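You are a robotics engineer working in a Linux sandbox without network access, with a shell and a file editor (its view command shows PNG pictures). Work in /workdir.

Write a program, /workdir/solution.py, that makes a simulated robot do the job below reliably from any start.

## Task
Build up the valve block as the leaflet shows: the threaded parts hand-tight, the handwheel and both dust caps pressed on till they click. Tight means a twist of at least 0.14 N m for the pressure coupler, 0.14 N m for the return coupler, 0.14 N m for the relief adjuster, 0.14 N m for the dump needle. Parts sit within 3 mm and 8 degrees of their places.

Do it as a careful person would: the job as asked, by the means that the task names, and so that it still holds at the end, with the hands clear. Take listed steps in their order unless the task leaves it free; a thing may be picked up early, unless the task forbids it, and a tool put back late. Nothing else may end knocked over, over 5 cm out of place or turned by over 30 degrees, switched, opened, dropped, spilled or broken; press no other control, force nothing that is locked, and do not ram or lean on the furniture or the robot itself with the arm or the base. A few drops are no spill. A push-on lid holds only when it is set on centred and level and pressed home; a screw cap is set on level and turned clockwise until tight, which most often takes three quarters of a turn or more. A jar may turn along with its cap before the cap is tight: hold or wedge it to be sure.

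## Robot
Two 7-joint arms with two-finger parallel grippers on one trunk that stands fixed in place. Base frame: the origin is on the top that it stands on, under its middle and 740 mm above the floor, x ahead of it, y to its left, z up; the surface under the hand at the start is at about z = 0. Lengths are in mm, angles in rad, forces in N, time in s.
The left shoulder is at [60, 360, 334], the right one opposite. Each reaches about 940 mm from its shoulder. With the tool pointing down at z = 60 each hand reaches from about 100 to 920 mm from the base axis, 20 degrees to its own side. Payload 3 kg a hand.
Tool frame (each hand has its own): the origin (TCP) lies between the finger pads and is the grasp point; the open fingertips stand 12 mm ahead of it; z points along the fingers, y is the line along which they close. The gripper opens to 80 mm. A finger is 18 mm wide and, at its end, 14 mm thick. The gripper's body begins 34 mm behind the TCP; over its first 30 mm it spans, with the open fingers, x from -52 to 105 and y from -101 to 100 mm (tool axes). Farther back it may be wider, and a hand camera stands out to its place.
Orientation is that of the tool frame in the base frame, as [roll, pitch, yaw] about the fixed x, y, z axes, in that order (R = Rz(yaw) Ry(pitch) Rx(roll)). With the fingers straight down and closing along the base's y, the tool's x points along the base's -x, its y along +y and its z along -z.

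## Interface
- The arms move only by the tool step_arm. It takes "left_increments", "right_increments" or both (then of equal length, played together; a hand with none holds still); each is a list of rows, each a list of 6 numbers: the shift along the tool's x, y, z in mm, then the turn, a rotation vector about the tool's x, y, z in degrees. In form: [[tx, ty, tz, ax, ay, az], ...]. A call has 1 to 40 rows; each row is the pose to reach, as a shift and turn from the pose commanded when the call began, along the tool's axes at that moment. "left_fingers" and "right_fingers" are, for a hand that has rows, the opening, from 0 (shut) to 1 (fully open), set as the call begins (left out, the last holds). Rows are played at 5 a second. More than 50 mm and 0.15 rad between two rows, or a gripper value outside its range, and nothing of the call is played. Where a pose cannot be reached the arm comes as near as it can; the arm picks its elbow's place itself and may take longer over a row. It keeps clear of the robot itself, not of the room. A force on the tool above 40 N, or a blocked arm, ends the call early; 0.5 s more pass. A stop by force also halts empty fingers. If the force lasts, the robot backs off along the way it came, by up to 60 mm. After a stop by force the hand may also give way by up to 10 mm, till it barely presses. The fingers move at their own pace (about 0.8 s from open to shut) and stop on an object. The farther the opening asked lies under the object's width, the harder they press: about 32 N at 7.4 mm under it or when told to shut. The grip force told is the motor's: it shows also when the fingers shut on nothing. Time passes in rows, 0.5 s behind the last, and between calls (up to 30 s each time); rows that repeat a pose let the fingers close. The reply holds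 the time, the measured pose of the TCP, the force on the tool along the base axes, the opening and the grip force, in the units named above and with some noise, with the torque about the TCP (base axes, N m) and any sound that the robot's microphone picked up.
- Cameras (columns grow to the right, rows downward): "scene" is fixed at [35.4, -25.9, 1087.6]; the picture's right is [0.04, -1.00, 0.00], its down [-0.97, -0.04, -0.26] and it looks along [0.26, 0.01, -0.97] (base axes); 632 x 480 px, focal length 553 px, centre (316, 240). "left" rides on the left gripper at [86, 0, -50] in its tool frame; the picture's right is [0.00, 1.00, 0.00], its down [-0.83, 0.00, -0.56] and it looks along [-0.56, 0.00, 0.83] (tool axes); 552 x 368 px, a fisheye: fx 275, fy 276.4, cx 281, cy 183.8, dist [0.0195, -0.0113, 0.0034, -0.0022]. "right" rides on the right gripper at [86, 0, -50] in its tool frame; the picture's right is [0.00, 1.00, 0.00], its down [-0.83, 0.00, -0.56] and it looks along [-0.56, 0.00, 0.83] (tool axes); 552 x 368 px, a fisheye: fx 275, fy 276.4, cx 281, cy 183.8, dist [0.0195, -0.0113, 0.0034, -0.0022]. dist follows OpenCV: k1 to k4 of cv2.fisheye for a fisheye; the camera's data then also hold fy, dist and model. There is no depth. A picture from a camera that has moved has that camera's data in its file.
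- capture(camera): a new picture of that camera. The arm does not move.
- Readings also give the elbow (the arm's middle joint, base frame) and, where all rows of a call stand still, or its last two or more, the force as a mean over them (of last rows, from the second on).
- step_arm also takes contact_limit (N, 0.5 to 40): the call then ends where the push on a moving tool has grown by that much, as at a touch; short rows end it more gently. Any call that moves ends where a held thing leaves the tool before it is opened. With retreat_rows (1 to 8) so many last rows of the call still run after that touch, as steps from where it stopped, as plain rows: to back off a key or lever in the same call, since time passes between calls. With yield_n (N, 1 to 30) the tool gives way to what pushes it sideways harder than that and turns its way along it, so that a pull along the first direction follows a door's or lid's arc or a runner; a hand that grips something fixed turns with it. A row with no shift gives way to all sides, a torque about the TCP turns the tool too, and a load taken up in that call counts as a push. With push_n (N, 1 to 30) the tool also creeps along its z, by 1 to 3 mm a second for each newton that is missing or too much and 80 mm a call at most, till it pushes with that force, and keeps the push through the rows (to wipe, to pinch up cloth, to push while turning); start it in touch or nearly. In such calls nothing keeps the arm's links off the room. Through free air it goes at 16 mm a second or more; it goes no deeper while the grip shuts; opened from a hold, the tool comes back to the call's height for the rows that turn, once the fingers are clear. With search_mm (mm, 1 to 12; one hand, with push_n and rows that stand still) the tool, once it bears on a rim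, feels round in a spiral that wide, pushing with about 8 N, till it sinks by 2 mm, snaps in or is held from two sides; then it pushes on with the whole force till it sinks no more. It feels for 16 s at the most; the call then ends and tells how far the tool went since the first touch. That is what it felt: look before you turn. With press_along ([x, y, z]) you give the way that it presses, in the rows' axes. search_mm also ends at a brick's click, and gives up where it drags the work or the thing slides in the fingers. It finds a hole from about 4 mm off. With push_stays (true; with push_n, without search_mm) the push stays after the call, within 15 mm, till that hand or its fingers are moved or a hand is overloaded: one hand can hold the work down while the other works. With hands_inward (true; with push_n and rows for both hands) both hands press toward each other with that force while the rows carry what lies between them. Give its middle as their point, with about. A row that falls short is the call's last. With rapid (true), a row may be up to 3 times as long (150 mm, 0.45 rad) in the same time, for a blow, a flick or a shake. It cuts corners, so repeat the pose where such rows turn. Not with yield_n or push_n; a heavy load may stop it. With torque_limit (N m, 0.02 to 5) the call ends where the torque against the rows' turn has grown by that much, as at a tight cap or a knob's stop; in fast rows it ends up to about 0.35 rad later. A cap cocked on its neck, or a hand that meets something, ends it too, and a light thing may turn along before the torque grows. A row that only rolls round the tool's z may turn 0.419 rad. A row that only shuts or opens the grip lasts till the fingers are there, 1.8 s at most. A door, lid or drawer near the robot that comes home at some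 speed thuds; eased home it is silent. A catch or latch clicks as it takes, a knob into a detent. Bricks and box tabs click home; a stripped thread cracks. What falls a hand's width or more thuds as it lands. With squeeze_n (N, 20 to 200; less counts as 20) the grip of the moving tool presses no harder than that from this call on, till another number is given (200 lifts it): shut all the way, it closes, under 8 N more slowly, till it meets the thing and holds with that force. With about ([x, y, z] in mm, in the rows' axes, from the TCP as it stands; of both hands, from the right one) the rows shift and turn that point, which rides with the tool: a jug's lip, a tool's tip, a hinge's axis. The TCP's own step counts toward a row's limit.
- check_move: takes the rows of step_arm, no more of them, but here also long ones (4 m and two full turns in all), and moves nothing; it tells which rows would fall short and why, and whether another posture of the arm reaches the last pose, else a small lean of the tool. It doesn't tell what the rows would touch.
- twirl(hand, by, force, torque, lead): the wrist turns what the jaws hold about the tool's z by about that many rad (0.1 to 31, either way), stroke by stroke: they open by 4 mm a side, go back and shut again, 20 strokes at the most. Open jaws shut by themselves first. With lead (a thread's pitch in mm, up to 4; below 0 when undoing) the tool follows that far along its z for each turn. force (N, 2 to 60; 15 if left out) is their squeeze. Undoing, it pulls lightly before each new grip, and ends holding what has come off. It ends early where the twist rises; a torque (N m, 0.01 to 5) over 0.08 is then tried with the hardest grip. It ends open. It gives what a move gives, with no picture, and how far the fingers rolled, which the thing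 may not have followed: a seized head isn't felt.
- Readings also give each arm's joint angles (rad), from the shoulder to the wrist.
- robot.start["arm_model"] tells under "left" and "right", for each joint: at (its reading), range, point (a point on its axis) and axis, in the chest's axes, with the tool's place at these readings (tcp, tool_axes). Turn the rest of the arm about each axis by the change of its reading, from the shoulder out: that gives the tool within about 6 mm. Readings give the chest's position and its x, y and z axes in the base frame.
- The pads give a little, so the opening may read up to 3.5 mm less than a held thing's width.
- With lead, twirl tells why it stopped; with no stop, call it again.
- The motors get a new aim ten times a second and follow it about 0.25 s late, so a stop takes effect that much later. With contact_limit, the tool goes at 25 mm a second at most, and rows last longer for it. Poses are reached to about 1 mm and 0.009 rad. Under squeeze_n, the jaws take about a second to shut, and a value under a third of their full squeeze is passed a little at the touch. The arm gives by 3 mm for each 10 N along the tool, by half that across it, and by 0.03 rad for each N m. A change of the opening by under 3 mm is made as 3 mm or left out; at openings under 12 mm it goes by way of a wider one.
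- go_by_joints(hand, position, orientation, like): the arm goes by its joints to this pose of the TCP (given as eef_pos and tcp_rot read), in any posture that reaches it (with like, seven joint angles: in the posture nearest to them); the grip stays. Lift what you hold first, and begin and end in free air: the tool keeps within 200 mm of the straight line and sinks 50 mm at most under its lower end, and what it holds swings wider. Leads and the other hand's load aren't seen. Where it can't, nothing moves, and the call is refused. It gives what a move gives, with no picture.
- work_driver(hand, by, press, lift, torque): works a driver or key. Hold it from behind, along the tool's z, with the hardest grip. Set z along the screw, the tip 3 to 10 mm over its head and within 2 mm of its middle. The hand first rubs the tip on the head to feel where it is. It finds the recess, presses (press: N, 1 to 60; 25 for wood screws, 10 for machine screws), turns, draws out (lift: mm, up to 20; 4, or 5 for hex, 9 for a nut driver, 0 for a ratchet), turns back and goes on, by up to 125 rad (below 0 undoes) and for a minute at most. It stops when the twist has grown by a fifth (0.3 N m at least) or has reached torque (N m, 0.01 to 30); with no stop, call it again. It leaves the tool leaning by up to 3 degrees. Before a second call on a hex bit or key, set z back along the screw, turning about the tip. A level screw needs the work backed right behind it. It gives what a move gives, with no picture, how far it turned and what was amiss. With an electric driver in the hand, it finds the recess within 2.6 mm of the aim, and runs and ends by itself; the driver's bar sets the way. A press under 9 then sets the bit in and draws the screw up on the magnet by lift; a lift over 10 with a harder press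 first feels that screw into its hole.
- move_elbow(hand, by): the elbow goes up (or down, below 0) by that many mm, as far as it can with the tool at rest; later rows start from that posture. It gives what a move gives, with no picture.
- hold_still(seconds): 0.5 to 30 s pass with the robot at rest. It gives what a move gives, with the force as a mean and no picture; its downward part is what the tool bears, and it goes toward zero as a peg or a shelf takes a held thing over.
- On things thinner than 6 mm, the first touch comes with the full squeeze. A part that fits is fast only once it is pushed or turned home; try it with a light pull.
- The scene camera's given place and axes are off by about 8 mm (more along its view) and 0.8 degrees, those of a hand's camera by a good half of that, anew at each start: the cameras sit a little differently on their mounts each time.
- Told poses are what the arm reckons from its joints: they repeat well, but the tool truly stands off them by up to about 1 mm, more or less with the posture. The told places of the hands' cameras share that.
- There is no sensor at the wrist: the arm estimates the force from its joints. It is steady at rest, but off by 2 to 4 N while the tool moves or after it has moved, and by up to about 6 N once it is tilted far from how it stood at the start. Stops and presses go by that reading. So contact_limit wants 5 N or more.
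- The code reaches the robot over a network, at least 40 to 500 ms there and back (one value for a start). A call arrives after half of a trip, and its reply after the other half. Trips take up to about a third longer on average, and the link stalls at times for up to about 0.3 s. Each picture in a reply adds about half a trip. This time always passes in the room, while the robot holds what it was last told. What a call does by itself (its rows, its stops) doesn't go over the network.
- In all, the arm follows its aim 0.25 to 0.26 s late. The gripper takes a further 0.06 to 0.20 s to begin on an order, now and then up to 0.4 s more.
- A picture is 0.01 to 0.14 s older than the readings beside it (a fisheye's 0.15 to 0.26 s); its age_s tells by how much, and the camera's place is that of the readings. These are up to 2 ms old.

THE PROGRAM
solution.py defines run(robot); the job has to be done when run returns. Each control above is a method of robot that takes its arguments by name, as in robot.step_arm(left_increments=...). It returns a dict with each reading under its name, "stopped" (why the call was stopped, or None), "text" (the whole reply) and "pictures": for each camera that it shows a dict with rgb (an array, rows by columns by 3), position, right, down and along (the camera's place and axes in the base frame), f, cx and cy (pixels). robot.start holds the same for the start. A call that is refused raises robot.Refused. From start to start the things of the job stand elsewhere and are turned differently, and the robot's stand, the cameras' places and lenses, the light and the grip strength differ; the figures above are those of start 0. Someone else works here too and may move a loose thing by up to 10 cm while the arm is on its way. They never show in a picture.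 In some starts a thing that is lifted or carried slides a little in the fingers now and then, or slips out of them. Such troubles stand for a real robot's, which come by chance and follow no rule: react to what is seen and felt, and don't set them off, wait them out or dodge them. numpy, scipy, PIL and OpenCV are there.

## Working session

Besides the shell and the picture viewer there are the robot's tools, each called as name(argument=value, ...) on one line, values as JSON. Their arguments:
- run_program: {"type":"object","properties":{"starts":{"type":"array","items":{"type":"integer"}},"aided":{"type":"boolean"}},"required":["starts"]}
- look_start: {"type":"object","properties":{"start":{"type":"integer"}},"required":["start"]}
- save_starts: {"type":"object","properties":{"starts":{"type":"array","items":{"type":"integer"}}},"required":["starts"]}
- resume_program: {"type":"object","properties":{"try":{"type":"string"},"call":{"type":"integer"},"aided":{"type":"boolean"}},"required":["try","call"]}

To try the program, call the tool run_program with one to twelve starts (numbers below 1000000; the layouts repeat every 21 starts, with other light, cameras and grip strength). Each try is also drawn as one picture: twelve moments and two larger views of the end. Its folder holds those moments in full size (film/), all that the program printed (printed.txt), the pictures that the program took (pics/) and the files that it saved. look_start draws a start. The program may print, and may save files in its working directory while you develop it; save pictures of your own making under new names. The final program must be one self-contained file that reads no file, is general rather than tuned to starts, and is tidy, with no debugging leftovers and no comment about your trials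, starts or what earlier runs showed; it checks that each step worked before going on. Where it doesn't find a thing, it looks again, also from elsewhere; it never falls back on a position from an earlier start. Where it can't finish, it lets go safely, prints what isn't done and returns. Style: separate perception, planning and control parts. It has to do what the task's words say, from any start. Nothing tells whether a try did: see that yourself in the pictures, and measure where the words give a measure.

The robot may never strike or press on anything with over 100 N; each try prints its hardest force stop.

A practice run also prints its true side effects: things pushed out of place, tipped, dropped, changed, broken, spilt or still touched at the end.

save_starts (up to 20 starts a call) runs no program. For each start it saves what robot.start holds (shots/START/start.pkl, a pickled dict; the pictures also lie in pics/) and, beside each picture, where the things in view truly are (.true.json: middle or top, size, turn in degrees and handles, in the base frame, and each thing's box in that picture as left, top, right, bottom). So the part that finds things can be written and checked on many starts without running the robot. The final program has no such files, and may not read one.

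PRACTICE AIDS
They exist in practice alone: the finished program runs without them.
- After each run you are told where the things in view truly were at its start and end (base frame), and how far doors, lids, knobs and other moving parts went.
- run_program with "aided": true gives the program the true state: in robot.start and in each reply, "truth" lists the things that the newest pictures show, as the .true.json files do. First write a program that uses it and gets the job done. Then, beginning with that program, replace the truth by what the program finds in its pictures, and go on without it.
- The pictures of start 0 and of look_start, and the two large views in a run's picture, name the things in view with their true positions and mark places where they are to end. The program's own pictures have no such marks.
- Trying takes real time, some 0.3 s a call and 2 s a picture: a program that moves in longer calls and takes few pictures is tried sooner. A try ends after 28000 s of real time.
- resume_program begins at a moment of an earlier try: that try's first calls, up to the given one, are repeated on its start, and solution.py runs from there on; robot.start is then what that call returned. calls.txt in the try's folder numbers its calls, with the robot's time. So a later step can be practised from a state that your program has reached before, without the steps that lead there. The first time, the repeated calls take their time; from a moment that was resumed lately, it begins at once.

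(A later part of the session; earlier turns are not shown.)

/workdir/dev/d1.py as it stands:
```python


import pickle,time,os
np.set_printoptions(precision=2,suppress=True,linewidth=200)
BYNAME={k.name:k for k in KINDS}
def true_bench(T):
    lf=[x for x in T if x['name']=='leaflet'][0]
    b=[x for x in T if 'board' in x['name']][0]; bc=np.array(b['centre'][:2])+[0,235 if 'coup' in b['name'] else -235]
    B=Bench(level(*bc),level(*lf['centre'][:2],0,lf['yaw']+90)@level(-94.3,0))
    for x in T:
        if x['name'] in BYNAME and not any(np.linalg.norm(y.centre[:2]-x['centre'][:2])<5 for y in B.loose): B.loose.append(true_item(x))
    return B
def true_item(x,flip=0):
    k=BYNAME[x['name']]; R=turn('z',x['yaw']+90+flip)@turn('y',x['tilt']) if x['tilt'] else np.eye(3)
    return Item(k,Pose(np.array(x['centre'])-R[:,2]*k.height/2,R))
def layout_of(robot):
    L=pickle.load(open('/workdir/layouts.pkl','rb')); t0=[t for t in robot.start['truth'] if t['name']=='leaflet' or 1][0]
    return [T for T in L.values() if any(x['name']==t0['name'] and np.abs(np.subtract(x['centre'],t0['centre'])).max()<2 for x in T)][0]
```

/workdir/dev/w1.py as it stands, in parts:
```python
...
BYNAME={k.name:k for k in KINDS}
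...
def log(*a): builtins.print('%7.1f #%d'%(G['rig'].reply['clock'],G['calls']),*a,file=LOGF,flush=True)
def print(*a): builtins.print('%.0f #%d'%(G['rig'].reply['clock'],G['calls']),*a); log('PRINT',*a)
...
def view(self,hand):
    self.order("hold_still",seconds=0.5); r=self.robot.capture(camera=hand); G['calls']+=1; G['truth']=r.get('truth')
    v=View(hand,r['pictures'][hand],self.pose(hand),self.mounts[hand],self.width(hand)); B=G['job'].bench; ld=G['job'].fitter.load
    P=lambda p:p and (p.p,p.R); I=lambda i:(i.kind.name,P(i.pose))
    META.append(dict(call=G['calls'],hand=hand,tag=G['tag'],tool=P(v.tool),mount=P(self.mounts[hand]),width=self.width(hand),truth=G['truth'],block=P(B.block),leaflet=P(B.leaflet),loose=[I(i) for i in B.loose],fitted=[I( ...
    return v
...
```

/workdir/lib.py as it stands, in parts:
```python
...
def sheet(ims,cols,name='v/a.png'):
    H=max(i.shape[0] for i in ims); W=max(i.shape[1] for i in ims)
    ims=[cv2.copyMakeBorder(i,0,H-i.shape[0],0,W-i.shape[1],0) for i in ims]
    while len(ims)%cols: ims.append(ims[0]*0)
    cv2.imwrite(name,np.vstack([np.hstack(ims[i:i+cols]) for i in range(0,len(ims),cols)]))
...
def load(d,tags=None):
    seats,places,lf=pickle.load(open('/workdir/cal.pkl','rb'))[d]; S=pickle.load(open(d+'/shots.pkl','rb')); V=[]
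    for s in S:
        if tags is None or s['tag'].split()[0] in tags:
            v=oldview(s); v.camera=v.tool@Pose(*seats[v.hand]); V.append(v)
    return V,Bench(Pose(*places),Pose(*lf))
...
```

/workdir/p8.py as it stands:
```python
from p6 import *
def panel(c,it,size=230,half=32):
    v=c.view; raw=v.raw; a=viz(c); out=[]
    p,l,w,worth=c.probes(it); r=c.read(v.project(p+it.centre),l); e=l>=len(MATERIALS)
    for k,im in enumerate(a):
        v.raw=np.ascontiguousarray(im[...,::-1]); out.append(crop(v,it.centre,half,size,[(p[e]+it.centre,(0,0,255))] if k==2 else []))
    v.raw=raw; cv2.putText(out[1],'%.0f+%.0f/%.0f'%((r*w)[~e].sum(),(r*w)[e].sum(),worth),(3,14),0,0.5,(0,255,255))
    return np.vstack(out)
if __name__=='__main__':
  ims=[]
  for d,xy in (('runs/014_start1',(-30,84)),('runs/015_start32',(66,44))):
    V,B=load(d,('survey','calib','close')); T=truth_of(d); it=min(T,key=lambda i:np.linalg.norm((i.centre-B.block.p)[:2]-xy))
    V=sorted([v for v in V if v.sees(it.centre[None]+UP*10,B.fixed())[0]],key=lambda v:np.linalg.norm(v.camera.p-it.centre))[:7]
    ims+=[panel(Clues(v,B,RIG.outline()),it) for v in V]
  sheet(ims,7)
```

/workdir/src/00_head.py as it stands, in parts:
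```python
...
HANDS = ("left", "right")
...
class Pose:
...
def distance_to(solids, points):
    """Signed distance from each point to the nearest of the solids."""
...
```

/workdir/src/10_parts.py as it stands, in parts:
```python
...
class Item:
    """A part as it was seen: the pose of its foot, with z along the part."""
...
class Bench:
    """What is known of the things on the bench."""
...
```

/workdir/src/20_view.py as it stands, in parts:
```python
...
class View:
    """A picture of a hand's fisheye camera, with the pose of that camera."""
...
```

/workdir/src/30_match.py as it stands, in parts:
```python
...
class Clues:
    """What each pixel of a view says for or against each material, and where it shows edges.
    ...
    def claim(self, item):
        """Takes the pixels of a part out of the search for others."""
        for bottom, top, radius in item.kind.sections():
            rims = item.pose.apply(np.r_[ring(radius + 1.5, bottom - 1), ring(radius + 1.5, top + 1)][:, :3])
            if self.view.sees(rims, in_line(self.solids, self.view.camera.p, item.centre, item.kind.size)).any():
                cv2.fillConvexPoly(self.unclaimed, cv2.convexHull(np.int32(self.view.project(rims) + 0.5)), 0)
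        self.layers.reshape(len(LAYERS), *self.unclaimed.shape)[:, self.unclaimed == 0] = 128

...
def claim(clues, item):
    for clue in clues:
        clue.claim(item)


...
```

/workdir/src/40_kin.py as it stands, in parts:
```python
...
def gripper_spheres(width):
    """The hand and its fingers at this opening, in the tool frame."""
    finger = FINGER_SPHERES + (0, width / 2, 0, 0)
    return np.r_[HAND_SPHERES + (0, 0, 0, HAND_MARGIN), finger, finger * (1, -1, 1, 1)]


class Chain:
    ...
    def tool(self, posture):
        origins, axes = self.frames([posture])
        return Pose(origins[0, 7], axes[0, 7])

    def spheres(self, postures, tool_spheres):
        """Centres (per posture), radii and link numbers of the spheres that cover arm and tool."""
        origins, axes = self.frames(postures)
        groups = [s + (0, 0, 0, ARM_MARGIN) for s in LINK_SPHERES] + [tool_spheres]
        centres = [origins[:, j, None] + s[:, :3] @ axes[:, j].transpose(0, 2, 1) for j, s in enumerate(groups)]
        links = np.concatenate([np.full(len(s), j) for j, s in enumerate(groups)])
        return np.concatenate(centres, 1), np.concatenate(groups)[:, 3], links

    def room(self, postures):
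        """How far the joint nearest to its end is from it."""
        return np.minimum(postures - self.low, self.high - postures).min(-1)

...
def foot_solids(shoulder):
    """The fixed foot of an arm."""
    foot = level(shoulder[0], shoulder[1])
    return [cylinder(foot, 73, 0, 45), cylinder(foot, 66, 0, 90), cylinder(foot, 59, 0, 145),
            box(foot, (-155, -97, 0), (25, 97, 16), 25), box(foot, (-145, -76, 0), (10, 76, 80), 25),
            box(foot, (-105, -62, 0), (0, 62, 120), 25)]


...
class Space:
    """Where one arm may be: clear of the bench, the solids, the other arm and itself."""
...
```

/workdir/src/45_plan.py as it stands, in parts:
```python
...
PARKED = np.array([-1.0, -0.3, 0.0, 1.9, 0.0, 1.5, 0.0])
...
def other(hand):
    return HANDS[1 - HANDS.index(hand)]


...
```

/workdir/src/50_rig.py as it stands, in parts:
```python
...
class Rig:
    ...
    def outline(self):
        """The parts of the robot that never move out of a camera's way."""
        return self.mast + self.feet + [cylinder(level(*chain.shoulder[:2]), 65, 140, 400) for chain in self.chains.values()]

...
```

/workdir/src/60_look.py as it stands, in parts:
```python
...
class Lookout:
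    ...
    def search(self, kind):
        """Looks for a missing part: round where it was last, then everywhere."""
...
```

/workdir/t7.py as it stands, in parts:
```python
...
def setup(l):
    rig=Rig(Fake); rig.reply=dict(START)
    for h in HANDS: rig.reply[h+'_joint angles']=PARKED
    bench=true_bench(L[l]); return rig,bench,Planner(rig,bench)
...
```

run_program(starts=[0,3], aided=true)

```text
start 0: the program ran to its end; ended at 936 s after 585 calls; force stops 0; side effects: none; picture: runs/017_start0/film.png
truly, at the start (base frame, mm): check poppet middle [424.0, 314.0, 21.0], turned -2.0 degrees; check spring middle [391.0, 259.0, 16.0], turned 79.0 degrees; check poppet middle [437.0, 181.0, 21.0], turned 113.0 degrees; check spring middle [161.0, -33.0, 16.0], turned -72.0 degrees; relief poppet middle [190.0, 76.0, 21.0], turned 13.0 degrees; relief spring middle [235.0, -189.0, 26.0], turned 8.0 degrees; pressure coupler middle [331.0, -434.0, 33.0], turned -158.0 degrees; return coupler middle [362.0, -494.0, 28.0], turned 168.0 degrees; relief adjuster middle [212.0, -446.0, 19.0], turned 11.0 degrees; dump needle middle [480.0, -335.0, 28.0], turned -171.0 degrees; pressure dust cap middle [146.0, -213.0, 9.0], turned 122.0 degrees; return dust cap middle [400.0, -244.0, 12.0], turned -155.0 degrees; dump handwheel middle [269.0, 311.0, 9.0], turned -121.0 degrees; leaflet middle [577.0, -69.0, 133.0], turned -103.0 degrees; poppet board middle [290.0, 155.0, 10.0], turned -90.0 degrees; coupler board middle [290.0, -315.0, 12.0], turned -90.0 degrees
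truly, at the end (base frame, mm): check poppet middle [318.0, -116.0, 51.0], turned -62.0 degrees; check spring middle [391.0, 259.0, 16.0], turned 79.0 degrees; check spring middle [313.0, -45.0, 75.0], turned -85.0 degrees; relief poppet middle [262.0, -44.0, 51.0], turned -17.0 degrees; relief spring middle [235.0, -189.0, 26.0], turned 8.0 degrees; pressure coupler middle [331.0, -434.0, 33.0], turned -158.0 degrees; return coupler middle [362.0, -494.0, 28.0], turned 168.0 degrees; relief adjuster middle [212.0, -446.0, 19.0], turned 11.0 degrees; dump needle middle [480.0, -335.0, 28.0], turned -171.0 degrees; pressure dust cap middle [146.0, -213.0, 9.0], turned 122.0 degrees; return dust cap middle [400.0, -244.0, 12.0], turned -155.0 degrees; dump handwheel middle [269.0, 311.0, 9.0], turned -121.0 degrees
364 #213 relief poppet at RELIEF: the robot refused: it found no way there; nothing moved
661 #376 check spring at T: found no way to take the check spring
674 #384 check spring at T: found no way to take the check spring
792 #454 check spring at T: the fingers did not close on the check spring as they should
902 #537 check spring at T: cannot find the check spring
914 #544 check spring at T: found no way to take the check spring
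926 #551 check spring at T: found no way to take the check spring
926 #551 Stopped: gave up on the check spring at T.
936 #553 Not done: check spring at T, relief spring at RELIEF, pressure coupler at P, return coupler at T, relief adjuster at RELIEF, dump needle at DUMP, dump handwheel at DUMP, pressure dust cap at P, return dust cap at T.
936 #553 cpu 248 mem 280

start 3: the program ran to its end; ended at 618 s after 397 calls; force stops 0; side effects: none; picture: runs/017_start3/film.png
truly, at the start (base frame, mm): check poppet middle [284.0, 235.0, 21.0], turned 29.0 degrees; check spring middle [294.0, 183.0, 16.0], turned 27.0 degrees; check poppet middle [335.0, 217.0, 21.0], turned 87.0 degrees; check spring middle [131.0, 2.0, 16.0], turned -128.0 degrees; relief poppet middle [234.0, 233.0, 21.0], turned 120.0 degrees; relief spring middle [184.0, 37.0, 16.0], turned 58.0 degrees; pressure coupler middle [150.0, -224.0, 33.0], turned -22.0 degrees; return coupler middle [192.0, -439.0, 28.0], turned 120.0 degrees; relief adjuster middle [158.0, -101.0, 19.0], turned -24.0 degrees; dump needle middle [189.0, -540.0, 28.0], turned -138.0 degrees; pressure dust cap middle [245.0, -594.0, 9.0], turned 62.0 degrees; return dust cap middle [418.0, -401.0, 12.0], turned 145.0 degrees; dump handwheel middle [418.0, 40.0, 9.0], turned -44.0 degrees; leaflet middle [584.0, -285.0, 133.0], turned -91.0 degrees; coupler board middle [290.0, -415.0, 12.0], turned -90.0 degrees
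truly, at the end (base frame, mm): check poppet middle [318.0, -216.0, 51.0], turned 27.0 degrees; check spring middle [294.0, 183.0, 16.0], turned 27.0 degrees; check poppet middle [318.0, -144.0, 51.0], turned 53.0 degrees; check spring middle [454.0, 183.0, 16.0], turned -50.0 degrees; relief poppet middle [262.0, -144.0, 51.0], turned -149.0 degrees; relief spring middle [184.0, 37.0, 16.0], turned 58.0 degrees; pressure coupler middle [150.0, -224.0, 33.0], turned -22.0 degrees; return coupler middle [192.0, -439.0, 28.0], turned 120.0 degrees; relief adjuster middle [158.0, -101.0, 19.0], turned -24.0 degrees; dump needle middle [189.0, -540.0, 28.0], turned -138.0 degrees; pressure dust cap middle [245.0, -594.0, 9.0], turned 62.0 degrees; return dust cap middle [418.0, -401.0, 12.0], turned 145.0 degrees; dump handwheel middle [418.0, 40.0, 9.0], turned -44.0 degrees
473 #283 check spring at P: the robot refused: it found no way there; nothing moved
534 #328 check spring at P: the check spring at P does not go in
562 #343 check spring at P: the robot refused: it found no way there; nothing moved
577 #351 check spring at P: the robot refused: it found no way there; nothing moved
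594 #361 check spring at P: the robot refused: it found no way there; nothing moved
612 #370 check spring at P: the robot refused: it found no way there; nothing moved
612 #370 Stopped: gave up on the check spring at P.
618 #372 Not done: check spring at P, check spring at T, relief spring at RELIEF, pressure coupler at P, return coupler at T, relief adjuster at RELIEF, dump needle at DUMP, dump handwheel at DUMP, pressure dust cap at P, return dust cap at T.
618 #372 cpu 62 mem 276
```

```bash
cd /workdir; grep -v "step_arm" runs/017_start0/log.txt | cut -c1-260 | head -70
```

```text
   97.8 #67 block [289.8 -80.2   0. ] leaflet [484.8 -48.3   0. ]
  224.8 #129 survey missing [] [('relief adjuster', [212.0, -446.0, 19.0], 0, 0.59), ('dump handwheel', [268.0, 311.0, 8.0], 0, 0.83), ('return dust cap', [400.0, -244.0, 12.0], 0, 0.84), ('pressure dust cap', [146.0, -214.0, 9.0], 0, 0.88), ('relief spring', 
  224.8 #129 ===== check poppet at P
  252.9 #138 inspect check poppet c[437. 181.  21.] tilt0.0 m0.40 s565 ERR[0. 0. 0.] ttilt0
  252.9 #138 pick left pitch 0 w7.0 o24.0 cost 0.0 0.3 cpu 67
  264.9 #146 insert
  269.7 #150 held moved [-2.2  0.   1.3] 8.1 deg | now check poppet c[318.9 -46.2  87.9] tilt7.8 m0.00 s0 ERR[-2.1 -0.7  2.1] ttilt1 | was  ERR[ 0.1 -0.7  0.8] ttilt1 drift [ 0.1  0.2 -0.2]
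  278.0 #155 held moved [-0.9  0.   0.8] 2.7 deg | now check poppet c[317.1 -43.3  87.2] tilt2.4 m0.00 s0 ERR[-2.7 -0.7  2.4] ttilt8 | was  ERR[-1.8 -0.7  1.6] ttilt8 drift [ 0.1  0.1 -0.1]
  284.6 #160 held moved [ 2.   0.  -2.8] 4.5 deg | now check poppet c[314.2 -43.   91.6] tilt4.4 m0.00 s0 ERR[-0.3 -0.9 -0.7] ttilt11 | was  ERR[-2.3 -0.9  2.1] ttilt11 drift [ 0.  -0.1  0. ]
  300.5 #171 seated check poppet at P 30 foot [-0.6  3.  25.5] check poppet c[317.2 -41.2  46.5] tilt0.0 m0.00 s0 ERR[-0.8  2.8 -4.5] ttilt0
  300.5 #171 ===== check poppet at T
  307.1 #177 inspect check poppet c[423.8 314.2  21. ] tilt0.0 m0.41 s491 ERR[-0.2  0.2  0. ] ttilt0
  307.1 #177 pick left pitch 0 w7.0 o24.0 cost 0.0 0.8 cpu 71
  319.1 #185 insert
  325.4 #190 held moved [-0.4 -0.  -0.6] 1.3 deg | now check poppet c[ 317.6 -116.    89.6] tilt1.2 m0.00 s0 ERR[-0.8 -0.6 -0.6] ttilt0 | was  ERR[-0.4 -0.6  0. ] ttilt0 drift [-0.1  0.1  0. ]
  341.2 #201 seated check poppet at T 30 foot [-4.5  2.4 27.6] check poppet c[ 313.4 -113.8   48.6] tilt0.0 m0.00 s0 ERR[-4.6  2.2 -2.4] ttilt0
  341.2 #201 ===== relief poppet at RELIEF
  364.1 #213 inspect relief poppet c[189.8  76.2  21. ] tilt0.0 m0.72 s1023 ERR[-0.2  0.2  0. ] ttilt0
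  364.1 #213 pick left pitch 0 w9.0 o26.4 cost 0.0 1.6 cpu 82
  364.1 #213   !! go_by_joints left the robot refused: it found no way there; nothing moved [181.9  50.9  98.6] [-0.52, 1.14, 1.49, 2.68, -1.28, 1.29, -2.35] [-0.81, 1.06, 1.6, 2.87, -1.4, 1.09, -2.16]
  364.1 #213   !! go_by_joints left the robot refused: it found no way there; nothing moved [181.9  50.9  98.6] [-0.52, 1.14, 1.49, 2.68, -1.28, 1.29, -2.35] [-0.81, 1.06, 1.6, 2.87, -1.4, 1.09, -2.16]
  364.1 #213   !! go_by_joints left the robot refused: it found no way there; nothing moved [181.9  50.9  98.6] [-0.52, 1.14, 1.49, 2.68, -1.28, 1.29, -2.35] [-0.81, 1.06, 1.6, 2.87, -1.4, 1.09, -2.16]
  364.1 #213   !! go_by_joints left the robot refused: it found no way there; nothing moved [181.9  50.9  98.6] [-0.52, 1.14, 1.49, 2.68, -1.28, 1.29, -2.35] [-0.81, 1.06, 1.6, 2.87, -1.4, 1.09, -2.16]
  364.1 #213 PRINT relief poppet at RELIEF: the robot refused: it found no way there; nothing moved
  364.1 #213 ===== relief poppet at RELIEF
  383.8 #224 inspect relief poppet c[189.8  75.8  21. ] tilt0.0 m0.69 s1004 ERR[-0.2 -0.2  0. ] ttilt0
  383.8 #224 pick right pitch 0 w9.0 o26.4 cost 0.0 1.3 cpu 84
  405.7 #236 insert
  411.7 #241 held moved [-0.7  0.   0.3] 2.7 deg | now relief poppet c[261.9 -43.2  89. ] tilt2.6 m0.00 s0 ERR[-0.8  0.3 -0. ] ttilt0 | was  ERR[-0.   0.3 -0.3] ttilt0 drift [-0.5  0.5  0. ]
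  419.8 #246 held moved [-0.1  0.  -0.3] 0.4 deg | now relief poppet c[261.  -43.7  89.1] tilt0.7 m0.00 s0 ERR[-1.3  0.4 -0.1] ttilt2 | was  ERR[-1.1  0.4  0.2] ttilt2 drift [-0.5  0.7  0. ]
  427.7 #251 held moved [ 0.2 -0.   0. ] 0.9 deg | now relief poppet c[260.7 -46.1  88.9] tilt1.1 m0.00 s0 ERR[-0.8  0.6  0.1] ttilt3 | was  ERR[-1.1  0.6  0.1] ttilt3 drift [-0.5  0.3  0. ]
  445.0 #263 seated relief poppet at RELIEF 30 foot [-0.9  1.2 29.7] relief poppet c[260.9 -43.   50.7] tilt0.0 m0.02 s8 ERR[-1.1  1.  -0.3] ttilt0
  445.0 #263 ===== check spring at P
  445.0 #263 inspect None
  486.9 #271 inspect check spring c[160.6 -33.4  16. ] tilt0.0 m0.54 s592 ERR[-0.4 -0.4  0. ] ttilt0
  486.9 #271 pick right pitch 0 w13.6 o31.6 cost 0.0 1.7 cpu 167
  499.5 #279 insert
  502.8 #283 held moved [-1.4  0.   1.4] 8.1 deg | now check spring c[317.7 -43.9  95.2] tilt8.1 m0.00 s0 ERR[-1.7 -0.3  1.8] ttilt0 | was  ERR[-0.3 -0.3  0.4] ttilt0 drift [-0.3 -0.3  0.2]
  508.5 #288 held moved [-1.7 -0.   1.2] 7.6 deg | now check spring c[318.4 -44.5  94.5] tilt7.8 m0.00 s0 ERR[-3.  -0.2  3.1] ttilt8 | was  ERR[-1.2 -0.2  1.9] ttilt8 drift [-0.4  0.2 -0.1]
  516.9 #293 held moved [-0.7 -0.   0.1] 2.7 deg | now check spring c[316.1 -44.4  95.5] tilt3.0 m0.00 s0 ERR[-4.2 -0.2  3.4] ttilt16 | was  ERR[-3.6 -0.2  3.3] ttilt16 drift [-0.1  0.1  0. ]
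  532.8 #304 seated check spring at P 42 foot [ 0.3 -5.4 44.7] check spring c[318.1 -49.6  60.7] tilt0.0 m0.14 s73 ERR[  5.1  -4.6 -14.3] ttilt15
  532.8 #304 ===== check spring at T
  558.7 #321   !! go_by_joints left the robot refused: it found no way there; nothing moved [167.6 -81.5 166.3] [1.91, -0.03, -0.59, 2.66, -0.17, 0.32, -2.78] [1.19, 0.01, 0.43, 2.65, 0.03, 0.26, -3.23]
  560.6 #322   !! go_by_joints left the robot refused: it found no way there; nothing moved [ 105.6 -100.5  166.9] [1.97, -0.01, -0.5, 2.65, -0.09, 0.3, -3.0] [1.19, 0.01, 0.43, 2.65, 0.03, 0.26, -3.23]
  560.6 #322   !! go_by_joints left the robot refused: it found no way there; nothing moved [ 105.6 -100.5  166.9] [1.97, -0.01, -0.5, 2.65, -0.09, 0.3, -3.0] [1.58, 0.0, -0.04, 2.65, -0.03, 0.28, -3.11]
  560.6 #322   !! go_by_joints left the robot refused: it found no way there; nothing moved [ 105.6 -100.5  166.9] [1.97, -0.01, -0.5, 2.65, -0.09, 0.3, -3.0] [1.58, 0.0, -0.04, 2.65, -0.03, 0.28, -3.11]
  560.6 #322 searched check spring ['check spring c[ 260.6 -159.4   76. ] tilt0.0 m0.13 s81 ERR[ -52.4 -114.4    1. ] ttilt15']
  584.6 #332 inspect None
  596.6 #340 inspect None
  607.0 #348 inspect None
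  634.3 #367 searched check spring ['check spring c[ 238.2 -188.6   26. ] tilt0.0 m0.13 s26 ERR[ -74.8 -143.6  -49. ] ttilt15']
  660.9 #376 inspect check spring c[ 243.4 -172.6   16.8] tilt90.0 m0.15 s188 ERR[ -69.6 -127.6  -58.2] ttilt15
  660.9 #376 PRINT check spring at T: found no way to take the check spring
  660.9 #376 ===== check spring at T
  674.4 #384 inspect check spring c[ 259.  -183.     6.8] tilt90.0 m0.20 s193 ERR[ -54.  -138.   -68.2] ttilt15
  674.4 #384 PRINT check spring at T: found no way to take the check spring
  674.4 #384 ===== check spring at T
  685.5 #391 inspect None
  705.5 #407 searched check spring ['check spring c[ 147.4 -220.6    6.8] tilt90.0 m0.21 s53 ERR[-165.6 -175.6  -68.2] ttilt15']
  725.1 #415 inspect None
  728.3 #418   !! go_by_joints left the robot refused: it found no way there; nothing moved [  82.9 -103.6  163.2] [1.19, 0.03, 0.29, 2.56, 0.68, 0.52, 1.35] [1.57, 0.03, -0.08, 2.62, 0.03, 0.25, 0.42]
  730.0 #419   !! go_by_joints left the robot refused: it found no way there; nothing moved [  95.4 -118.3  172.2] [1.18, 0.03, 0.31, 2.56, 0.35, 0.41, 0.9] [1.52, 0.02, -0.01, 2.57, 0.06, 0.3, 0.42]
  732.8 #421   !! go_by_joints left the robot refused: it found no way there; nothing moved [ 105.7 -152.   204.4] [1.15, 0.01, 0.32, 2.58, -0.13, 0.19, 0.31] [1.65, 0.06, -0.13, 2.67, -0.11, 0.2, 0.24]
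  732.8 #421   !! go_by_joints left the robot refused: it found no way there; nothing moved [ 105.7 -152.   204.4] [1.15, 0.01, 0.32, 2.58, -0.13, 0.19, 0.31] [1.65, 0.06, -0.13, 2.67, -0.11, 0.2, 0.24]
  752.8 #434 searched check spring ['check spring c[ 147.8 -213.     6.8] tilt90.0 m0.22 s57 ERR[-165.2 -168.   -68.2] ttilt15']
  771.1 #443 inspect check spring c[ 145.  -211.8    6.8] tilt90.0 m0.17 s29 ERR[-168.  -166.8  -68.2] ttilt15
  771.1 #443 pick left pitch 15 w13.6 o31.6 cost 0.4 4.2 cpu 220
  792.3 #454 PRINT check spring at T: the fingers did not close on the check spring as they should
  792.3 #454 ===== check spring at T
  802.9 #462 inspect None
```

```bash
cd /workdir; awk '$1>400' runs/017_start3/log.txt | cut -c1-230 | head -70
```

```text
  402.5 #241     step_arm right [ 261.3 -144.1   83.3] yaw30 w 7.7 F [0.9, 0.7, 2.2] M [-0.23, 0.22, 0.09]  stopped in row 17 (right hand): the force on the tool changed by as much as was asked; the commanded pose now lies on the 
  404.2 #242     step_arm right [ 262.2 -143.7  104.4] yaw30 w 7.7 F [1.7, 0.3, -0.4] M [-0.12, 0.14, -0.36]   
  405.4 #244 held moved [ 0.1 -0.  -0. ] 0.4 deg | now relief poppet c[ 262.4 -143.7   89.4] tilt0.6 m0.00 s0 ERR[-0.9  0.3 -0.2] ttilt4 | was  ERR[-1.   0.3 -0.2] ttilt4 drift [-0.1  0.3 -0. ]
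  406.7 #245     step_arm right [ 263.  -143.2  103.4] yaw30 w 7.7 F [1.0, 0.0, 0.6] M [-0.15, -0.06, 0.08]   
  410.3 #246     step_arm right [ 263.2 -143.4   84.8] yaw30 w 7.7 F [0.0, 1.0, 2.0] M [-0.29, 0.0, 0.08]  stopped in row 15 (right hand): the force on the tool changed by as much as was asked; the commanded pose now lies on the r
  411.7 #247     step_arm right [ 263.6 -142.9  104.5] yaw30 w 7.7 F [0.4, 0.9, -1.4] M [-0.25, 0.04, -0.23]   
  412.9 #249 held moved [-0.5  0.   0.1] 1.8 deg | now relief poppet c[ 263.3 -143.3   89.1] tilt1.8 m0.00 s0 ERR[-2.1  0.3  0.4] ttilt4 | was  ERR[-1.6  0.3  0.3] ttilt4 drift [-0.2  0.3 -0.1]
  414.2 #250     step_arm right [ 261.  -144.   104.3] yaw30 w 7.7 F [0.9, 0.7, 0.9] M [-0.02, 0.09, -0.08]   
  418.3 #251     step_arm right [ 260.4 -144.2   82.9] yaw30 w 7.7 F [0.7, 1.1, 1.9] M [-0.27, 0.03, 0.1]  stopped in row 17 (right hand): the force on the tool changed by as much as was asked; the commanded pose now lies on the r
  419.9 #252     step_arm right [ 261.7 -144.7  104.6] yaw30 w 7.7 F [1.0, 1.0, 1.5] M [-0.2, 0.1, -0.14]   
  421.1 #254 held moved [ 0.4  0.  -0.1] 1.3 deg | now relief poppet c[ 262.1 -144.6   89.3] tilt1.3 m0.00 s0 ERR[-1.1  0.1 -0.1] ttilt5 | was  ERR[-1.5  0.1  0. ] ttilt5 drift [-0.   0.3 -0. ]
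  422.4 #255     step_arm right [ 263.4 -141.9  104.3] yaw30 w 7.7 F [1.2, 0.1, 0.6] M [-0.24, -0.05, -0.1]   
  425.2 #256     step_arm right [ 263.7 -142.9   92.5] yaw30 w 7.7 F [-0.8, -1.6, 1.2] M [-0.05, -0.16, 0.21]  stopped in row 11 (right hand): the force on the tool changed by as much as was asked; the commanded pose now lies on t
  426.4 #257     step_arm right [ 264.4 -142.5  104.4] yaw30 w 7.7 F [-0.3, 1.9, -0.5] M [-0.23, -0.08, 0.04]   
  427.6 #259 held moved [ 0.2 -0.  -0. ] 0.9 deg | now relief poppet c[ 264.8 -142.5   88.9] tilt0.6 m0.00 s0 ERR[-1.3 -0.2  0.3] ttilt4 | was  ERR[-1.5 -0.2  0.4] ttilt4 drift [-0.1  0.3  0. ]
  428.9 #260     step_arm right [ 260.5 -144.5  104. ] yaw30 w 7.7 F [0.4, 1.7, 2.1] M [-0.22, -0.03, -0.01]   
  433.1 #261     step_arm right [ 260.  -145.    78.9] yaw30 w 7.7 F [0.2, 0.3, 1.3] M [-0.1, -0.04, 0.09]   
  434.2 #262     step_arm right [ 259.9 -144.9   78.9] yaw30 w 21.8 F [0.8, 0.1, 1.6] M [-0.05, 0.05, 0.14]   
  435.7 #263     step_arm right [ 261.7 -144.5  114.5] yaw30 w 21.8 F [1.3, 1.3, -0.1] M [-0.29, 0.07, -0.2]   
  438.4 #265     step_arm right [ 262.4 -126.9  148.3] yaw52 w 79.9 F [1.8, 0.5, 1.5] M [-0.09, -0.01, -0.22]   
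  446.6 #271 seated relief poppet at RELIEF 30 foot [ 0.   0.  25.5] relief poppet c[ 262.3 -144.1   46.5] tilt0.0 m0.00 s0 ERR[ 0.3 -0.1 -4.5] ttilt0
  446.6 #271 ===== check spring at P
  466.8 #281 inspect check spring c[294.3 182.7  16. ] tilt0.0 m0.53 s687 ERR[ 0.3 -0.3  0. ] ttilt0
  466.8 #281 pick left pitch 0 w13.6 o31.6 cost 0.0 2.0 cpu 50
  471.1 #282   !! go_by_joints left the robot refused: it found no way there; nothing moved [371.6 200.1 175. ] [0.99, -0.3, -0.47, 2.82, -0.66, 0.73, -0.36] [1.76, -0.68, -1.47, 2.94, -1.24, 0.72, -0.64]
  472.8 #283   !! go_by_joints left the robot refused: it found no way there; nothing moved [357.1 201.7 163.5] [1.32, -0.46, -0.91, 2.89, -0.92, 0.69, -0.52] [1.76, -0.68, -1.47, 2.94, -1.24, 0.72, -0.64]
  472.8 #283   !! go_by_joints left the robot refused: it found no way there; nothing moved [357.1 201.7 163.5] [1.32, -0.46, -0.91, 2.89, -0.92, 0.69, -0.52] [1.76, -0.68, -1.47, 2.94, -1.24, 0.72, -0.64]
  472.8 #283   !! go_by_joints left the robot refused: it found no way there; nothing moved [357.1 201.7 163.5] [1.32, -0.46, -0.91, 2.89, -0.92, 0.69, -0.52] [1.76, -0.68, -1.47, 2.94, -1.24, 0.72, -0.64]
  472.8 #283 PRINT check spring at P: the robot refused: it found no way there; nothing moved
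  472.8 #283 ===== check spring at P
  486.4 #292 inspect check spring c[131.1   1.9  16. ] tilt0.0 m0.52 s722 ERR[ 0.1 -0.1  0. ] ttilt0
  486.4 #292 pick left pitch 15 w13.6 o31.6 cost 1.0 0.5 cpu 52
  490.8 #294     step_arm left [137.6  -3.8  55. ] yaw-45 w 31.7 F [-4.0, 2.1, -0.3] M [-0.14, -0.41, -0.04]   
  493.3 #297     step_arm left [136.   -3.3  55.5] yaw-45 w 31.7 F [-4.0, 1.5, -1.2] M [-0.09, -0.38, -0.12]   
  495.4 #298     step_arm left [131.    1.7  25.6] yaw-45 w 31.7 F [-0.6, 0.7, 0.9] M [0.05, -0.12, 0.07]   
  496.6 #299     step_arm left [131.3   1.9  25.6] yaw-45 w 13.0 F [-1.9, 0.5, 0.5] M [0.07, -0.22, 0.02]   
  499.0 #300     step_arm left [145.9 -13.5 107.2] yaw-45 w 13.0 F [-2.0, 0.7, -1.3] M [0.07, -0.04, -0.03]   
  499.0 #300 insert
  502.1 #302     step_arm left [ 318.7 -143.9  105.6] yaw-15 w 13.0 F [-1.9, 2.5, -1.4] M [-0.08, 0.02, 0.11]   
  503.3 #304 held moved [-1.2  0.   1.9] 9.9 deg | now check spring c[ 317.  -143.2   94.6] tilt10.1 m0.00 s0 ERR[-0.5  0.5  1.6] ttilt1 | was  ERR[ 0.7  0.5 -0.3] ttilt1 drift [ 0.4 -0.3 -0. ]
  504.8 #305     step_arm left [ 318.4 -145.2  107.1] yaw-15 w 13.0 F [-1.4, 2.1, -1.6] M [-0.17, -0.16, 0.01]   
  507.0 #306     step_arm left [ 318.3 -144.5   98.2] yaw-15 w 13.0 F [-2.4, 2.0, -1.1] M [-0.05, -0.14, -0.07]  stopped in row 8 (left hand): the force on the tool changed by as much as was asked; the commanded pose now lies on t
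  508.1 #307     step_arm left [ 318.4 -144.5  107.2] yaw-15 w 13.0 F [-2.3, 2.1, -0.7] M [-0.12, -0.12, -0.12]   
  509.2 #309 held moved [ 0.1 -0.  -0.3] 0.4 deg | now check spring c[ 318.7 -144.4   96.2] tilt0.5 m0.00 s0 ERR[-0.9  0.7  1.9] ttilt10 | was  ERR[-1.   0.7  2.2] ttilt10 drift [ 0.5 -0.3  0.1]
  510.7 #310     step_arm left [ 319.8 -144.6  106.7] yaw-15 w 13.0 F [-2.0, 1.3, -1.8] M [-0.02, -0.13, -0.02]   
  513.3 #311     step_arm left [ 319.7 -145.    98.4] yaw-15 w 13.0 F [-1.6, 1.3, -1.0] M [0.12, -0.2, -0.06]  stopped in row 10 (left hand): the force on the tool changed by as much as was asked; the commanded pose now lies on th
  514.4 #312     step_arm left [ 318.8 -144.8  106.5] yaw-15 w 13.0 F [-2.8, 1.7, -2.0] M [0.0, -0.19, 0.19]   
  515.5 #314 held moved [-0.1 -0.   0. ] 0.4 deg | now check spring c[ 318.9 -144.5   95.4] tilt0.7 m0.00 s0 ERR[-1.  -0.2  1.7] ttilt9 | was  ERR[-0.9 -0.2  1.7] ttilt9 drift [ 0.4 -0.3  0.1]
  516.8 #315     step_arm left [ 317.8 -143.9  107.5] yaw-15 w 13.0 F [-2.5, 1.0, -1.4] M [0.08, -0.21, 0.15]   
  519.4 #316     step_arm left [ 317.7 -144.5   98.2] yaw-15 w 13.0 F [-1.7, 1.2, -1.0] M [0.26, -0.09, -0.09]  stopped in row 10 (left hand): the force on the tool changed by as much as was asked; the commanded pose now lies on t
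  520.5 #317     step_arm left [ 316.8 -143.6  106.8] yaw-14 w 13.0 F [-1.4, 0.6, -2.1] M [0.07, -0.14, -0.05]   
  521.6 #319 held moved [ 0.1 -0.  -0.3] 0.4 deg | now check spring c[ 317.1 -143.5   96.3] tilt0.2 m0.00 s0 ERR[-0.9 -0.2  0.8] ttilt10 | was  ERR[-1.  -0.2  1.1] ttilt10 drift [ 0.2 -0.3  0.2]
  522.9 #320     step_arm left [ 321.3 -145.2  106.3] yaw-15 w 13.0 F [-4.2, 2.0, -1.3] M [-0.07, -0.52, -0.01]   
  525.5 #321     step_arm left [ 320.2 -146.4   98.3] yaw-15 w 13.0 F [-1.6, 0.7, -0.9] M [0.13, -0.02, 0.03]  stopped in row 10 (left hand): the force on the tool changed by as much as was asked; the commanded pose now lies on th
  526.6 #322     step_arm left [ 320.6 -144.6  106.8] yaw-15 w 13.0 F [-1.1, 1.6, -2.0] M [0.02, -0.02, -0.08]   
  527.7 #324 held moved [-0.1  0.   0.3] 0.9 deg | now check spring c[ 320.6 -144.3   95.8] tilt1.3 m0.00 s0 ERR[-1.3 -0.3  1.4] ttilt9 | was  ERR[-1.2 -0.3  1.1] ttilt9 drift [ 0.3 -0.2  0.2]
  529.2 #325     step_arm left [ 316.1 -143.9  107.2] yaw-15 w 13.0 F [-0.8, 1.2, -0.5] M [0.04, -0.08, -0.14]   
  531.8 #326     step_arm left [ 316.9 -144.6   98.1] yaw-15 w 13.0 F [-1.1, 1.4, 0.0] M [-0.18, -0.13, -0.07]  stopped in row 10 (left hand): the force on the tool changed by as much as was asked; the commanded pose now lies on t
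  532.9 #327     step_arm left [ 315.8 -142.3  106.7] yaw-15 w 13.0 F [-0.9, 2.2, -1.5] M [-0.11, -0.13, -0.02]   
  534.1 #328     step_arm left [ 318.1 -144.8  115.9] yaw-15 w 13.0 F [-2.3, 0.3, -1.9] M [0.09, -0.19, 0.01]   
  534.1 #328 PRINT check spring at P: the check spring at P does not go in
  534.1 #328 set_down
  539.2 #330     step_arm left [449.5 180.3  42.7] yaw30 w 13.0 F [-2.2, 1.0, 1.0] M [0.12, -0.11, 0.04]   
  542.1 #331     step_arm left [449.9 179.7  26.4] yaw30 w 13.0 F [-1.8, 1.0, -1.5] M [0.14, -0.18, 0.14]   
  543.2 #332     step_arm left [449.9 179.7  26.5] yaw30 w 26.8 F [-1.6, 1.0, -1.5] M [0.13, -0.15, 0.14]   
  545.5 #333     step_arm left [449.5 180.1 105.6] yaw30 w 26.8 F [-1.4, 0.9, -2.1] M [0.07, -0.18, 0.0]   
  545.5 #333 ===== check spring at P
  552.1 #336     step_arm left [313.4 168.1  98.1] yaw144 w 80.1 F [-2.8, 0.7, -0.7] M [0.28, -0.21, 0.02]   
  561.9 #343 inspect check spring c[295.5 182.3  16. ] tilt0.0 m0.55 s721 ERR[ 1.5 -0.7  0. ] ttilt0
  561.9 #343 pick left pitch 0 w13.6 o31.6 cost 0.0 1.7 cpu 56
```

```bash
cd /workdir; cat > p11.py <<'EOF'
from t7 import *
import re
rig,bench,plan=setup(0); D=[]
for d in glob.glob('runs/01[4-6]*/moves.pkl'):
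    for h,a,b,o,res in pickle.load(open(d,'rb')): D.append((h,a,b,o,res is not None))
for f in glob.glob('runs/01[7-9]*/log.txt'):
    for l in open(f):
        m=re.search(r'!! go_by_joints (\w+).*\] (\[.*\]) (\[.*\])',l)
        if m: D.append((m[1],np.array(eval(m[2])),np.array(eval(m[3])),PARKED,False))
def feats(h,q,o):
    c,r,l=rig.chains[h].spheres([q],gripper_spheres(80)); c2,r2,l2=rig.chains[other(h)].spheres([o],gripper_spheres(80)); Bt=Space._between
    own=foot_solids(rig.chains[h].shoulder); oth=foot_solids(rig.chains[other(h)].shoulder)
    g=lambda S,m:(distance_to(S,c[0][m])-r[m]).min()
    return [Bt(c[:,l>=4],r[l>=4],c[:,l<=1],r[l<=1])[0],Bt(c[:,l>=2],r[l>=2],c2,r2)[0],g(rig.mast,l>=2),g(own,l>=3),g(oth,l>=3),(c[0][l>=3,2]-r[l>=3]).min(),q[3],rig.chains[h].room(q)]
print('self other mast ownfoot otherfoot table j4 room')
seen=[]
for h,a,b,o,ok in D:
    if not ok and not any(np.abs(b-s).max()<0.25 for s in seen): seen.append(b); print(h[0],np.round(b,2),np.round(feats(h,b,o),2))
for h in HANDS:
    F=np.array([feats(hh,b,o) for hh,a,b,o,ok in D if ok and hh==h]); print(h,len(F)); print(np.sort(F,0)[[0,1,2,4,8,16,32]].round(1)); print(np.sort(F[:,6])[::-1][[0,1,2,4,8,16,32,64]])
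EOF
OMP_NUM_THREADS=1 python p11.py
```

```text
self other mast ownfoot otherfoot table j4 room
l [1.13 1.11 0.21 0.92 0.03 1.04 0.44] [212.11  50.75 106.15 306.27  94.2   94.35   0.92   0.62]
l [ 1.09  1.23  0.32  0.73 -0.14  1.09 -0.08] [209.04  68.17 105.86 286.24 120.56  94.56   0.73   0.5 ]
l [ 1.38  0.58 -0.12  1.89  0.69  0.86  0.96] [179.6   41.7  101.42 384.33  60.81  84.73   1.89   1.12]
l [ 1.36 -1.03 -1.56  2.83 -1.38  1.07 -3.44] [ 79.17 543.06 331.57 170.32 592.47 105.4    2.83   0.2 ]
l [ 0.93  1.22  0.68  0.96 -0.47  0.99 -0.94] [212.31  40.77 146.2  299.14  65.31  87.27   0.96   0.51]
l [ 1.39  0.35  0.18  2.31 -1.02  0.55 -1.06] [142.47  41.26  38.37 346.04  43.45  84.63   2.31   0.73]
l [ 1.41  0.16  0.12  2.44 -0.67  0.62 -0.92] [127.77  65.6   39.09 312.39  92.3  120.02   2.44   0.59]
l [ 1.36  0.61 -0.1   1.81  0.41  0.88  0.87] [184.93  47.26 100.62 380.6   71.32  86.7    1.81   1.12]
l [ 1.66  0.54 -0.52  1.86  0.62  0.79  1.68] [181.38  53.32  81.82 387.8  136.33 154.58   1.86   0.39]
l [ 1.39  0.6  -0.25  1.62  0.15  1.23 -0.07] [196.45  44.65 102.95 380.48 125.04 151.9    1.62   1.12]
l [ 1.5   0.35  0.14  2.23 -0.17  0.99 -0.11] [149.91  45.87  30.43 317.52 117.48  84.65   2.23   0.8 ]
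l [ 1.34  0.32  0.25  2.28 -0.26  0.85 -0.6 ] [145.37  42.86  27.18 338.21  92.1   84.13   2.28   0.76]
l [ 1.84 -0.99 -1.44  2.86 -1.31  1.17 -3.4 ] [ 71.92 378.09 200.38 157.02 423.4  116.38   2.86   0.17]
l [ 0.62  1.12  1.03  1.23 -0.73  1.34 -1.92] [210.32  60.46 236.84 328.29 124.23 145.68   1.23   0.61]
l [ 1.45  0.26  0.14  2.38 -0.16  0.67 -0.24] [135.23  67.9   30.7  312.54 123.97  90.13   2.38   0.66]
l [ 1.18  0.23  0.33  2.49 -0.11  0.44  1.67] [122.52  76.8   18.74 301.25  85.12  93.63   2.49   0.41]
l [ 1.13  0.23  0.36  2.48 -0.13  0.48  1.21] [123.64  81.34  30.28 312.69  90.44  94.28   2.48   0.56]
l [ 0.86  0.86  0.51  1.43 -0.22  0.69  0.69] [204.71  54.93 177.15 352.44  92.8  129.33   1.43   0.87]
l [ 0.84  1.03  0.64  1.24 -0.51  1.02  0.12] [210.03  47.42 178.3  330.    63.39  95.16   1.24   0.7 ]
l [ 0.9   1.07  0.56  1.08 -0.38  1.14  0.49] [212.16  67.55 162.38 320.14 111.83  96.3    1.08   0.66]
l [ 1.25  0.62 -0.    1.83  0.51  0.71  1.33] [183.9   41.97 115.94 379.26  58.32  84.62   1.83   0.75]
l [ 1.19  1.21  0.03  0.78  0.18  1.05 -1.09] [210.16  73.57  90.6  285.71 125.58  84.94   0.78   0.52]
l [ 1.02  0.92  0.28  1.28  0.19  0.86 -1.29] [209.16  67.67 144.15 338.87 112.29 113.91   1.28   0.81]
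l [ 0.99  0.79  0.29  1.43 -0.27  0.75  0.08] [204.75  48.28 154.47 358.93 118.73 149.69   1.43   0.94]
l [ 2.37  0.19 -0.75  2.4  -0.12  0.66  1.91] [133.09  51.24  19.14 335.01  85.06 145.87   2.4    0.17]
l [ 1.08  0.26  0.45  2.44  0.04  0.62 -2.48] [127.78  69.32  25.69 318.47 113.72  85.13   2.44   0.59]
l [ 0.66  0.32  0.92  2.51 -0.55  0.5  -2.93] [120.3   90.57  22.57 305.12  96.43  96.19   2.51   0.53]
l [ 0.82  0.3   0.73  2.46 -0.3   0.56 -2.58] [126.26  72.13  39.12 319.42  79.91  91.26   2.46   0.58]
l [ 0.77 -0.62 -1.47  2.89 -1.17  0.79 -3.29] [ 63.64 623.11 362.02 161.79 711.63  94.24   2.89   0.15]
l [ 1.59  0.32 -0.05  2.3  -0.37  0.59  0.11] [142.81  53.5   41.34 338.51  86.52  80.37   2.3    0.73]
l [ 1.71  0.31 -0.2   2.37 -0.33  0.48  1.05] [136.09  63.7   35.85 338.71  70.95  81.9    2.37   0.67]
l [-0.81  1.06  1.6   2.87 -1.4   1.09 -2.16] [ 68.68 274.78  43.35 196.98 311.51 105.71   2.87   0.17]
l [ 1.19  0.01  0.43  2.65  0.03  0.26 -3.23] [103.17  93.49  13.65 284.48 132.07 151.79   2.65   0.39]
l [ 1.58  0.   -0.04  2.65 -0.03  0.28 -3.11] [103.17  77.64  39.75 287.19 132.14 153.16   2.65   0.39]
l [ 1.57  0.03 -0.08  2.62  0.03  0.25  0.42] [106.9  115.46  24.63 292.43 148.65 149.56   2.62   0.42]
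l [ 1.73  0.27 -0.06  2.25 -0.34  0.58  1.51] [148.32  40.29  33.36 388.61  59.05 137.95   2.25   0.57]
l [ 1.79  0.25 -0.24  2.38 -0.15  0.34  0.69] [134.78  61.75  43.32 345.09  81.8  127.16   2.38   0.66]
l [ 1.42  0.17  0.12  2.4  -0.11  0.53  0.32] [132.6   66.09  38.76 337.74 114.08 137.11   2.4    0.64]
l [ 1.08  0.63  0.14  1.64  0.08  1.02 -2.38] [195.36  70.52 146.37 379.05 124.56 130.84   1.64   1.1 ]
l [ 1.08  0.83  0.22  1.29 -0.13  1.25 -2.91] [208.96  44.07 132.28 351.36  87.87 130.41   1.29   0.74]
l [ 1.76  0.5  -0.66  2.14  0.5   0.66 -1.33] [158.86 143.67  83.54 376.77 224.3  100.54   2.14   0.9 ]
l [ 1.76 -0.68 -1.47  2.94 -1.24  0.72 -0.64] [ 47.43 411.75 214.37 132.64 464.4   96.23   2.94   0.1 ]
l [ 1.71 -0.51 -1.39  2.96 -1.1   0.57 -3.34] [ 42.49 382.97 186.22 152.09 421.02  94.38   2.96   0.08]
l [ 1.71 -0.52 -1.39  2.96 -1.1   0.58 -1.5 ] [ 42.49 391.7  212.85 152.88 443.04  94.85   2.96   0.08]
l [ 1.69 -0.49 -1.37  2.96 -1.08  0.55 -2.57] [ 42.89 388.21 169.03 179.15 426.1   95.64   2.96   0.08]
l [ 1.71 -0.51 -1.38  2.96 -1.1   0.57 -2.03] [ 42.69 377.2  188.65 180.54 419.12  95.58   2.96   0.08]
left 785
[[ 12.5  22.7  16.   42.3  49.9  77.1   0.6   0.1]
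 [ 16.6  28.5  16.2  42.7  52.5  77.9   0.6   0.1]
 [ 24.   29.5  16.3  85.1  54.1  77.9   1.1   0.1]
 [ 32.3  35.2  17.8  94.2  56.5  78.    1.1   0.1]
 [ 56.1  37.3  22.6 136.6  61.4  80.    1.2   0.1]
 [ 69.9  42.2  25.4 168.4  64.7  81.7   1.3   0.2]
 [ 74.3  46.6  36.6 180.3  76.1  84.    1.5   0.2]]
[2.97 2.92 2.91 2.91 2.9  2.87 2.86 2.81]
right 922
[[ 21.4  25.7   7.1  59.9  47.   69.1   0.8   0.1]
 [ 26.9  27.1   8.2  60.1  53.4  71.3   0.8   0.1]
 [ 30.7  27.3  10.1  88.3  54.1  76.3   0.8   0.1]
 [ 32.5  28.2  17.2 104.8  56.   77.8   1.    0.1]
 [ 41.4  37.1  19.4 135.7  63.5  78.5   1.2   0.1]
 [ 57.5  42.   29.1 145.5  71.1  79.3   1.3   0.1]
 [ 64.6  46.7  39.  163.9  87.1  83.    1.5   0.2]]
[2.98 2.96 2.96 2.92 2.91 2.9  2.88 2.85]
```

```bash
cd /workdir; cat > m1.py <<'EOF'
from p8 import *
def metas(d): return pickle.load(open(d+'/meta.pkl','rb'))
def mview(d,m):
    f=f"{d}/pics/{m['call']:03d}_{m['hand']}"; pic=json.load(open(f+'.json')); pic['rgb']=cv2.imread(f+'.png')[...,::-1].copy()
    v=View(m['hand'],pic,Pose(*m['tool']),Pose(*m['mount']),m['width']); v.raw=pic['rgb']; v.truth=m['truth']; return v
def mitem(x): return Item(BYNAME[x[0]],Pose(*x[1]))
def mbench(m): return Bench(Pose(*m['block']),Pose(*m['leaflet']),[mitem(x) for x in m['loose']],[mitem(x) for x in m['fitted']])
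def viz(c):
    H,W=c.view.open.shape; l=c.layers.reshape(-1,H,W).astype(float)
    g=lambda i: np.clip(l[i]-128,0,127)*2
    a=np.dstack([np.maximum(g(0),g(7)),np.maximum.reduce([g(0),g(4),g(8),g(3)/2]),np.maximum.reduce([g(0),g(6),g(4),g(8)])]).astype(np.uint8)
    e=np.uint8(np.clip(2*np.hypot(l[9]-128,l[10]-128),0,255))
    return [c.view.raw[...,::-1],a,cv2.cvtColor(e,8)]
import p8; p8.viz=viz
if __name__=='__main__':
  ims=[]
  for d in ('runs/017_start0','runs/017_start3'):
    last=None
    for m in metas(d):
        if m['load'] and m['step']!=last:
            last=m['step']; v=mview(d,m); B=mbench(m); c=Clues(v,B,RIG.outline()); it=mitem(m['load']); it.pose=v.tool@it.pose
            for o in B.loose+B.fitted: c.claim(o)
            ims.append(panel(c,it,400,30))
  sheet(ims[:4],4)
EOF
OMP_NUM_THREADS=1 python m1.py
```

```text
Traceback (most recent call last):
  File "/workdir/m1.py", line 21, in <module>
    last=m['step']; v=mview(d,m); B=mbench(m); c=Clues(v,B,RIG.outline()); it=mitem(m['load']); it.pose=v.tool@it.pose
                      ~~~~~^^^^^
  File "/workdir/m1.py", line 4, in mview
    f=f"{d}/pics/{m['call']:03d}_{m['hand']}"; pic=json.load(open(f+'.json')); pic['rgb']=cv2.imread(f+'.png')[...,::-1].copy()
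                                                             ~~~~^^^^^^^^^^^
FileNotFoundError: [Errno 2] No such file or directory: 'runs/017_start0/pics/150_left.json'
```

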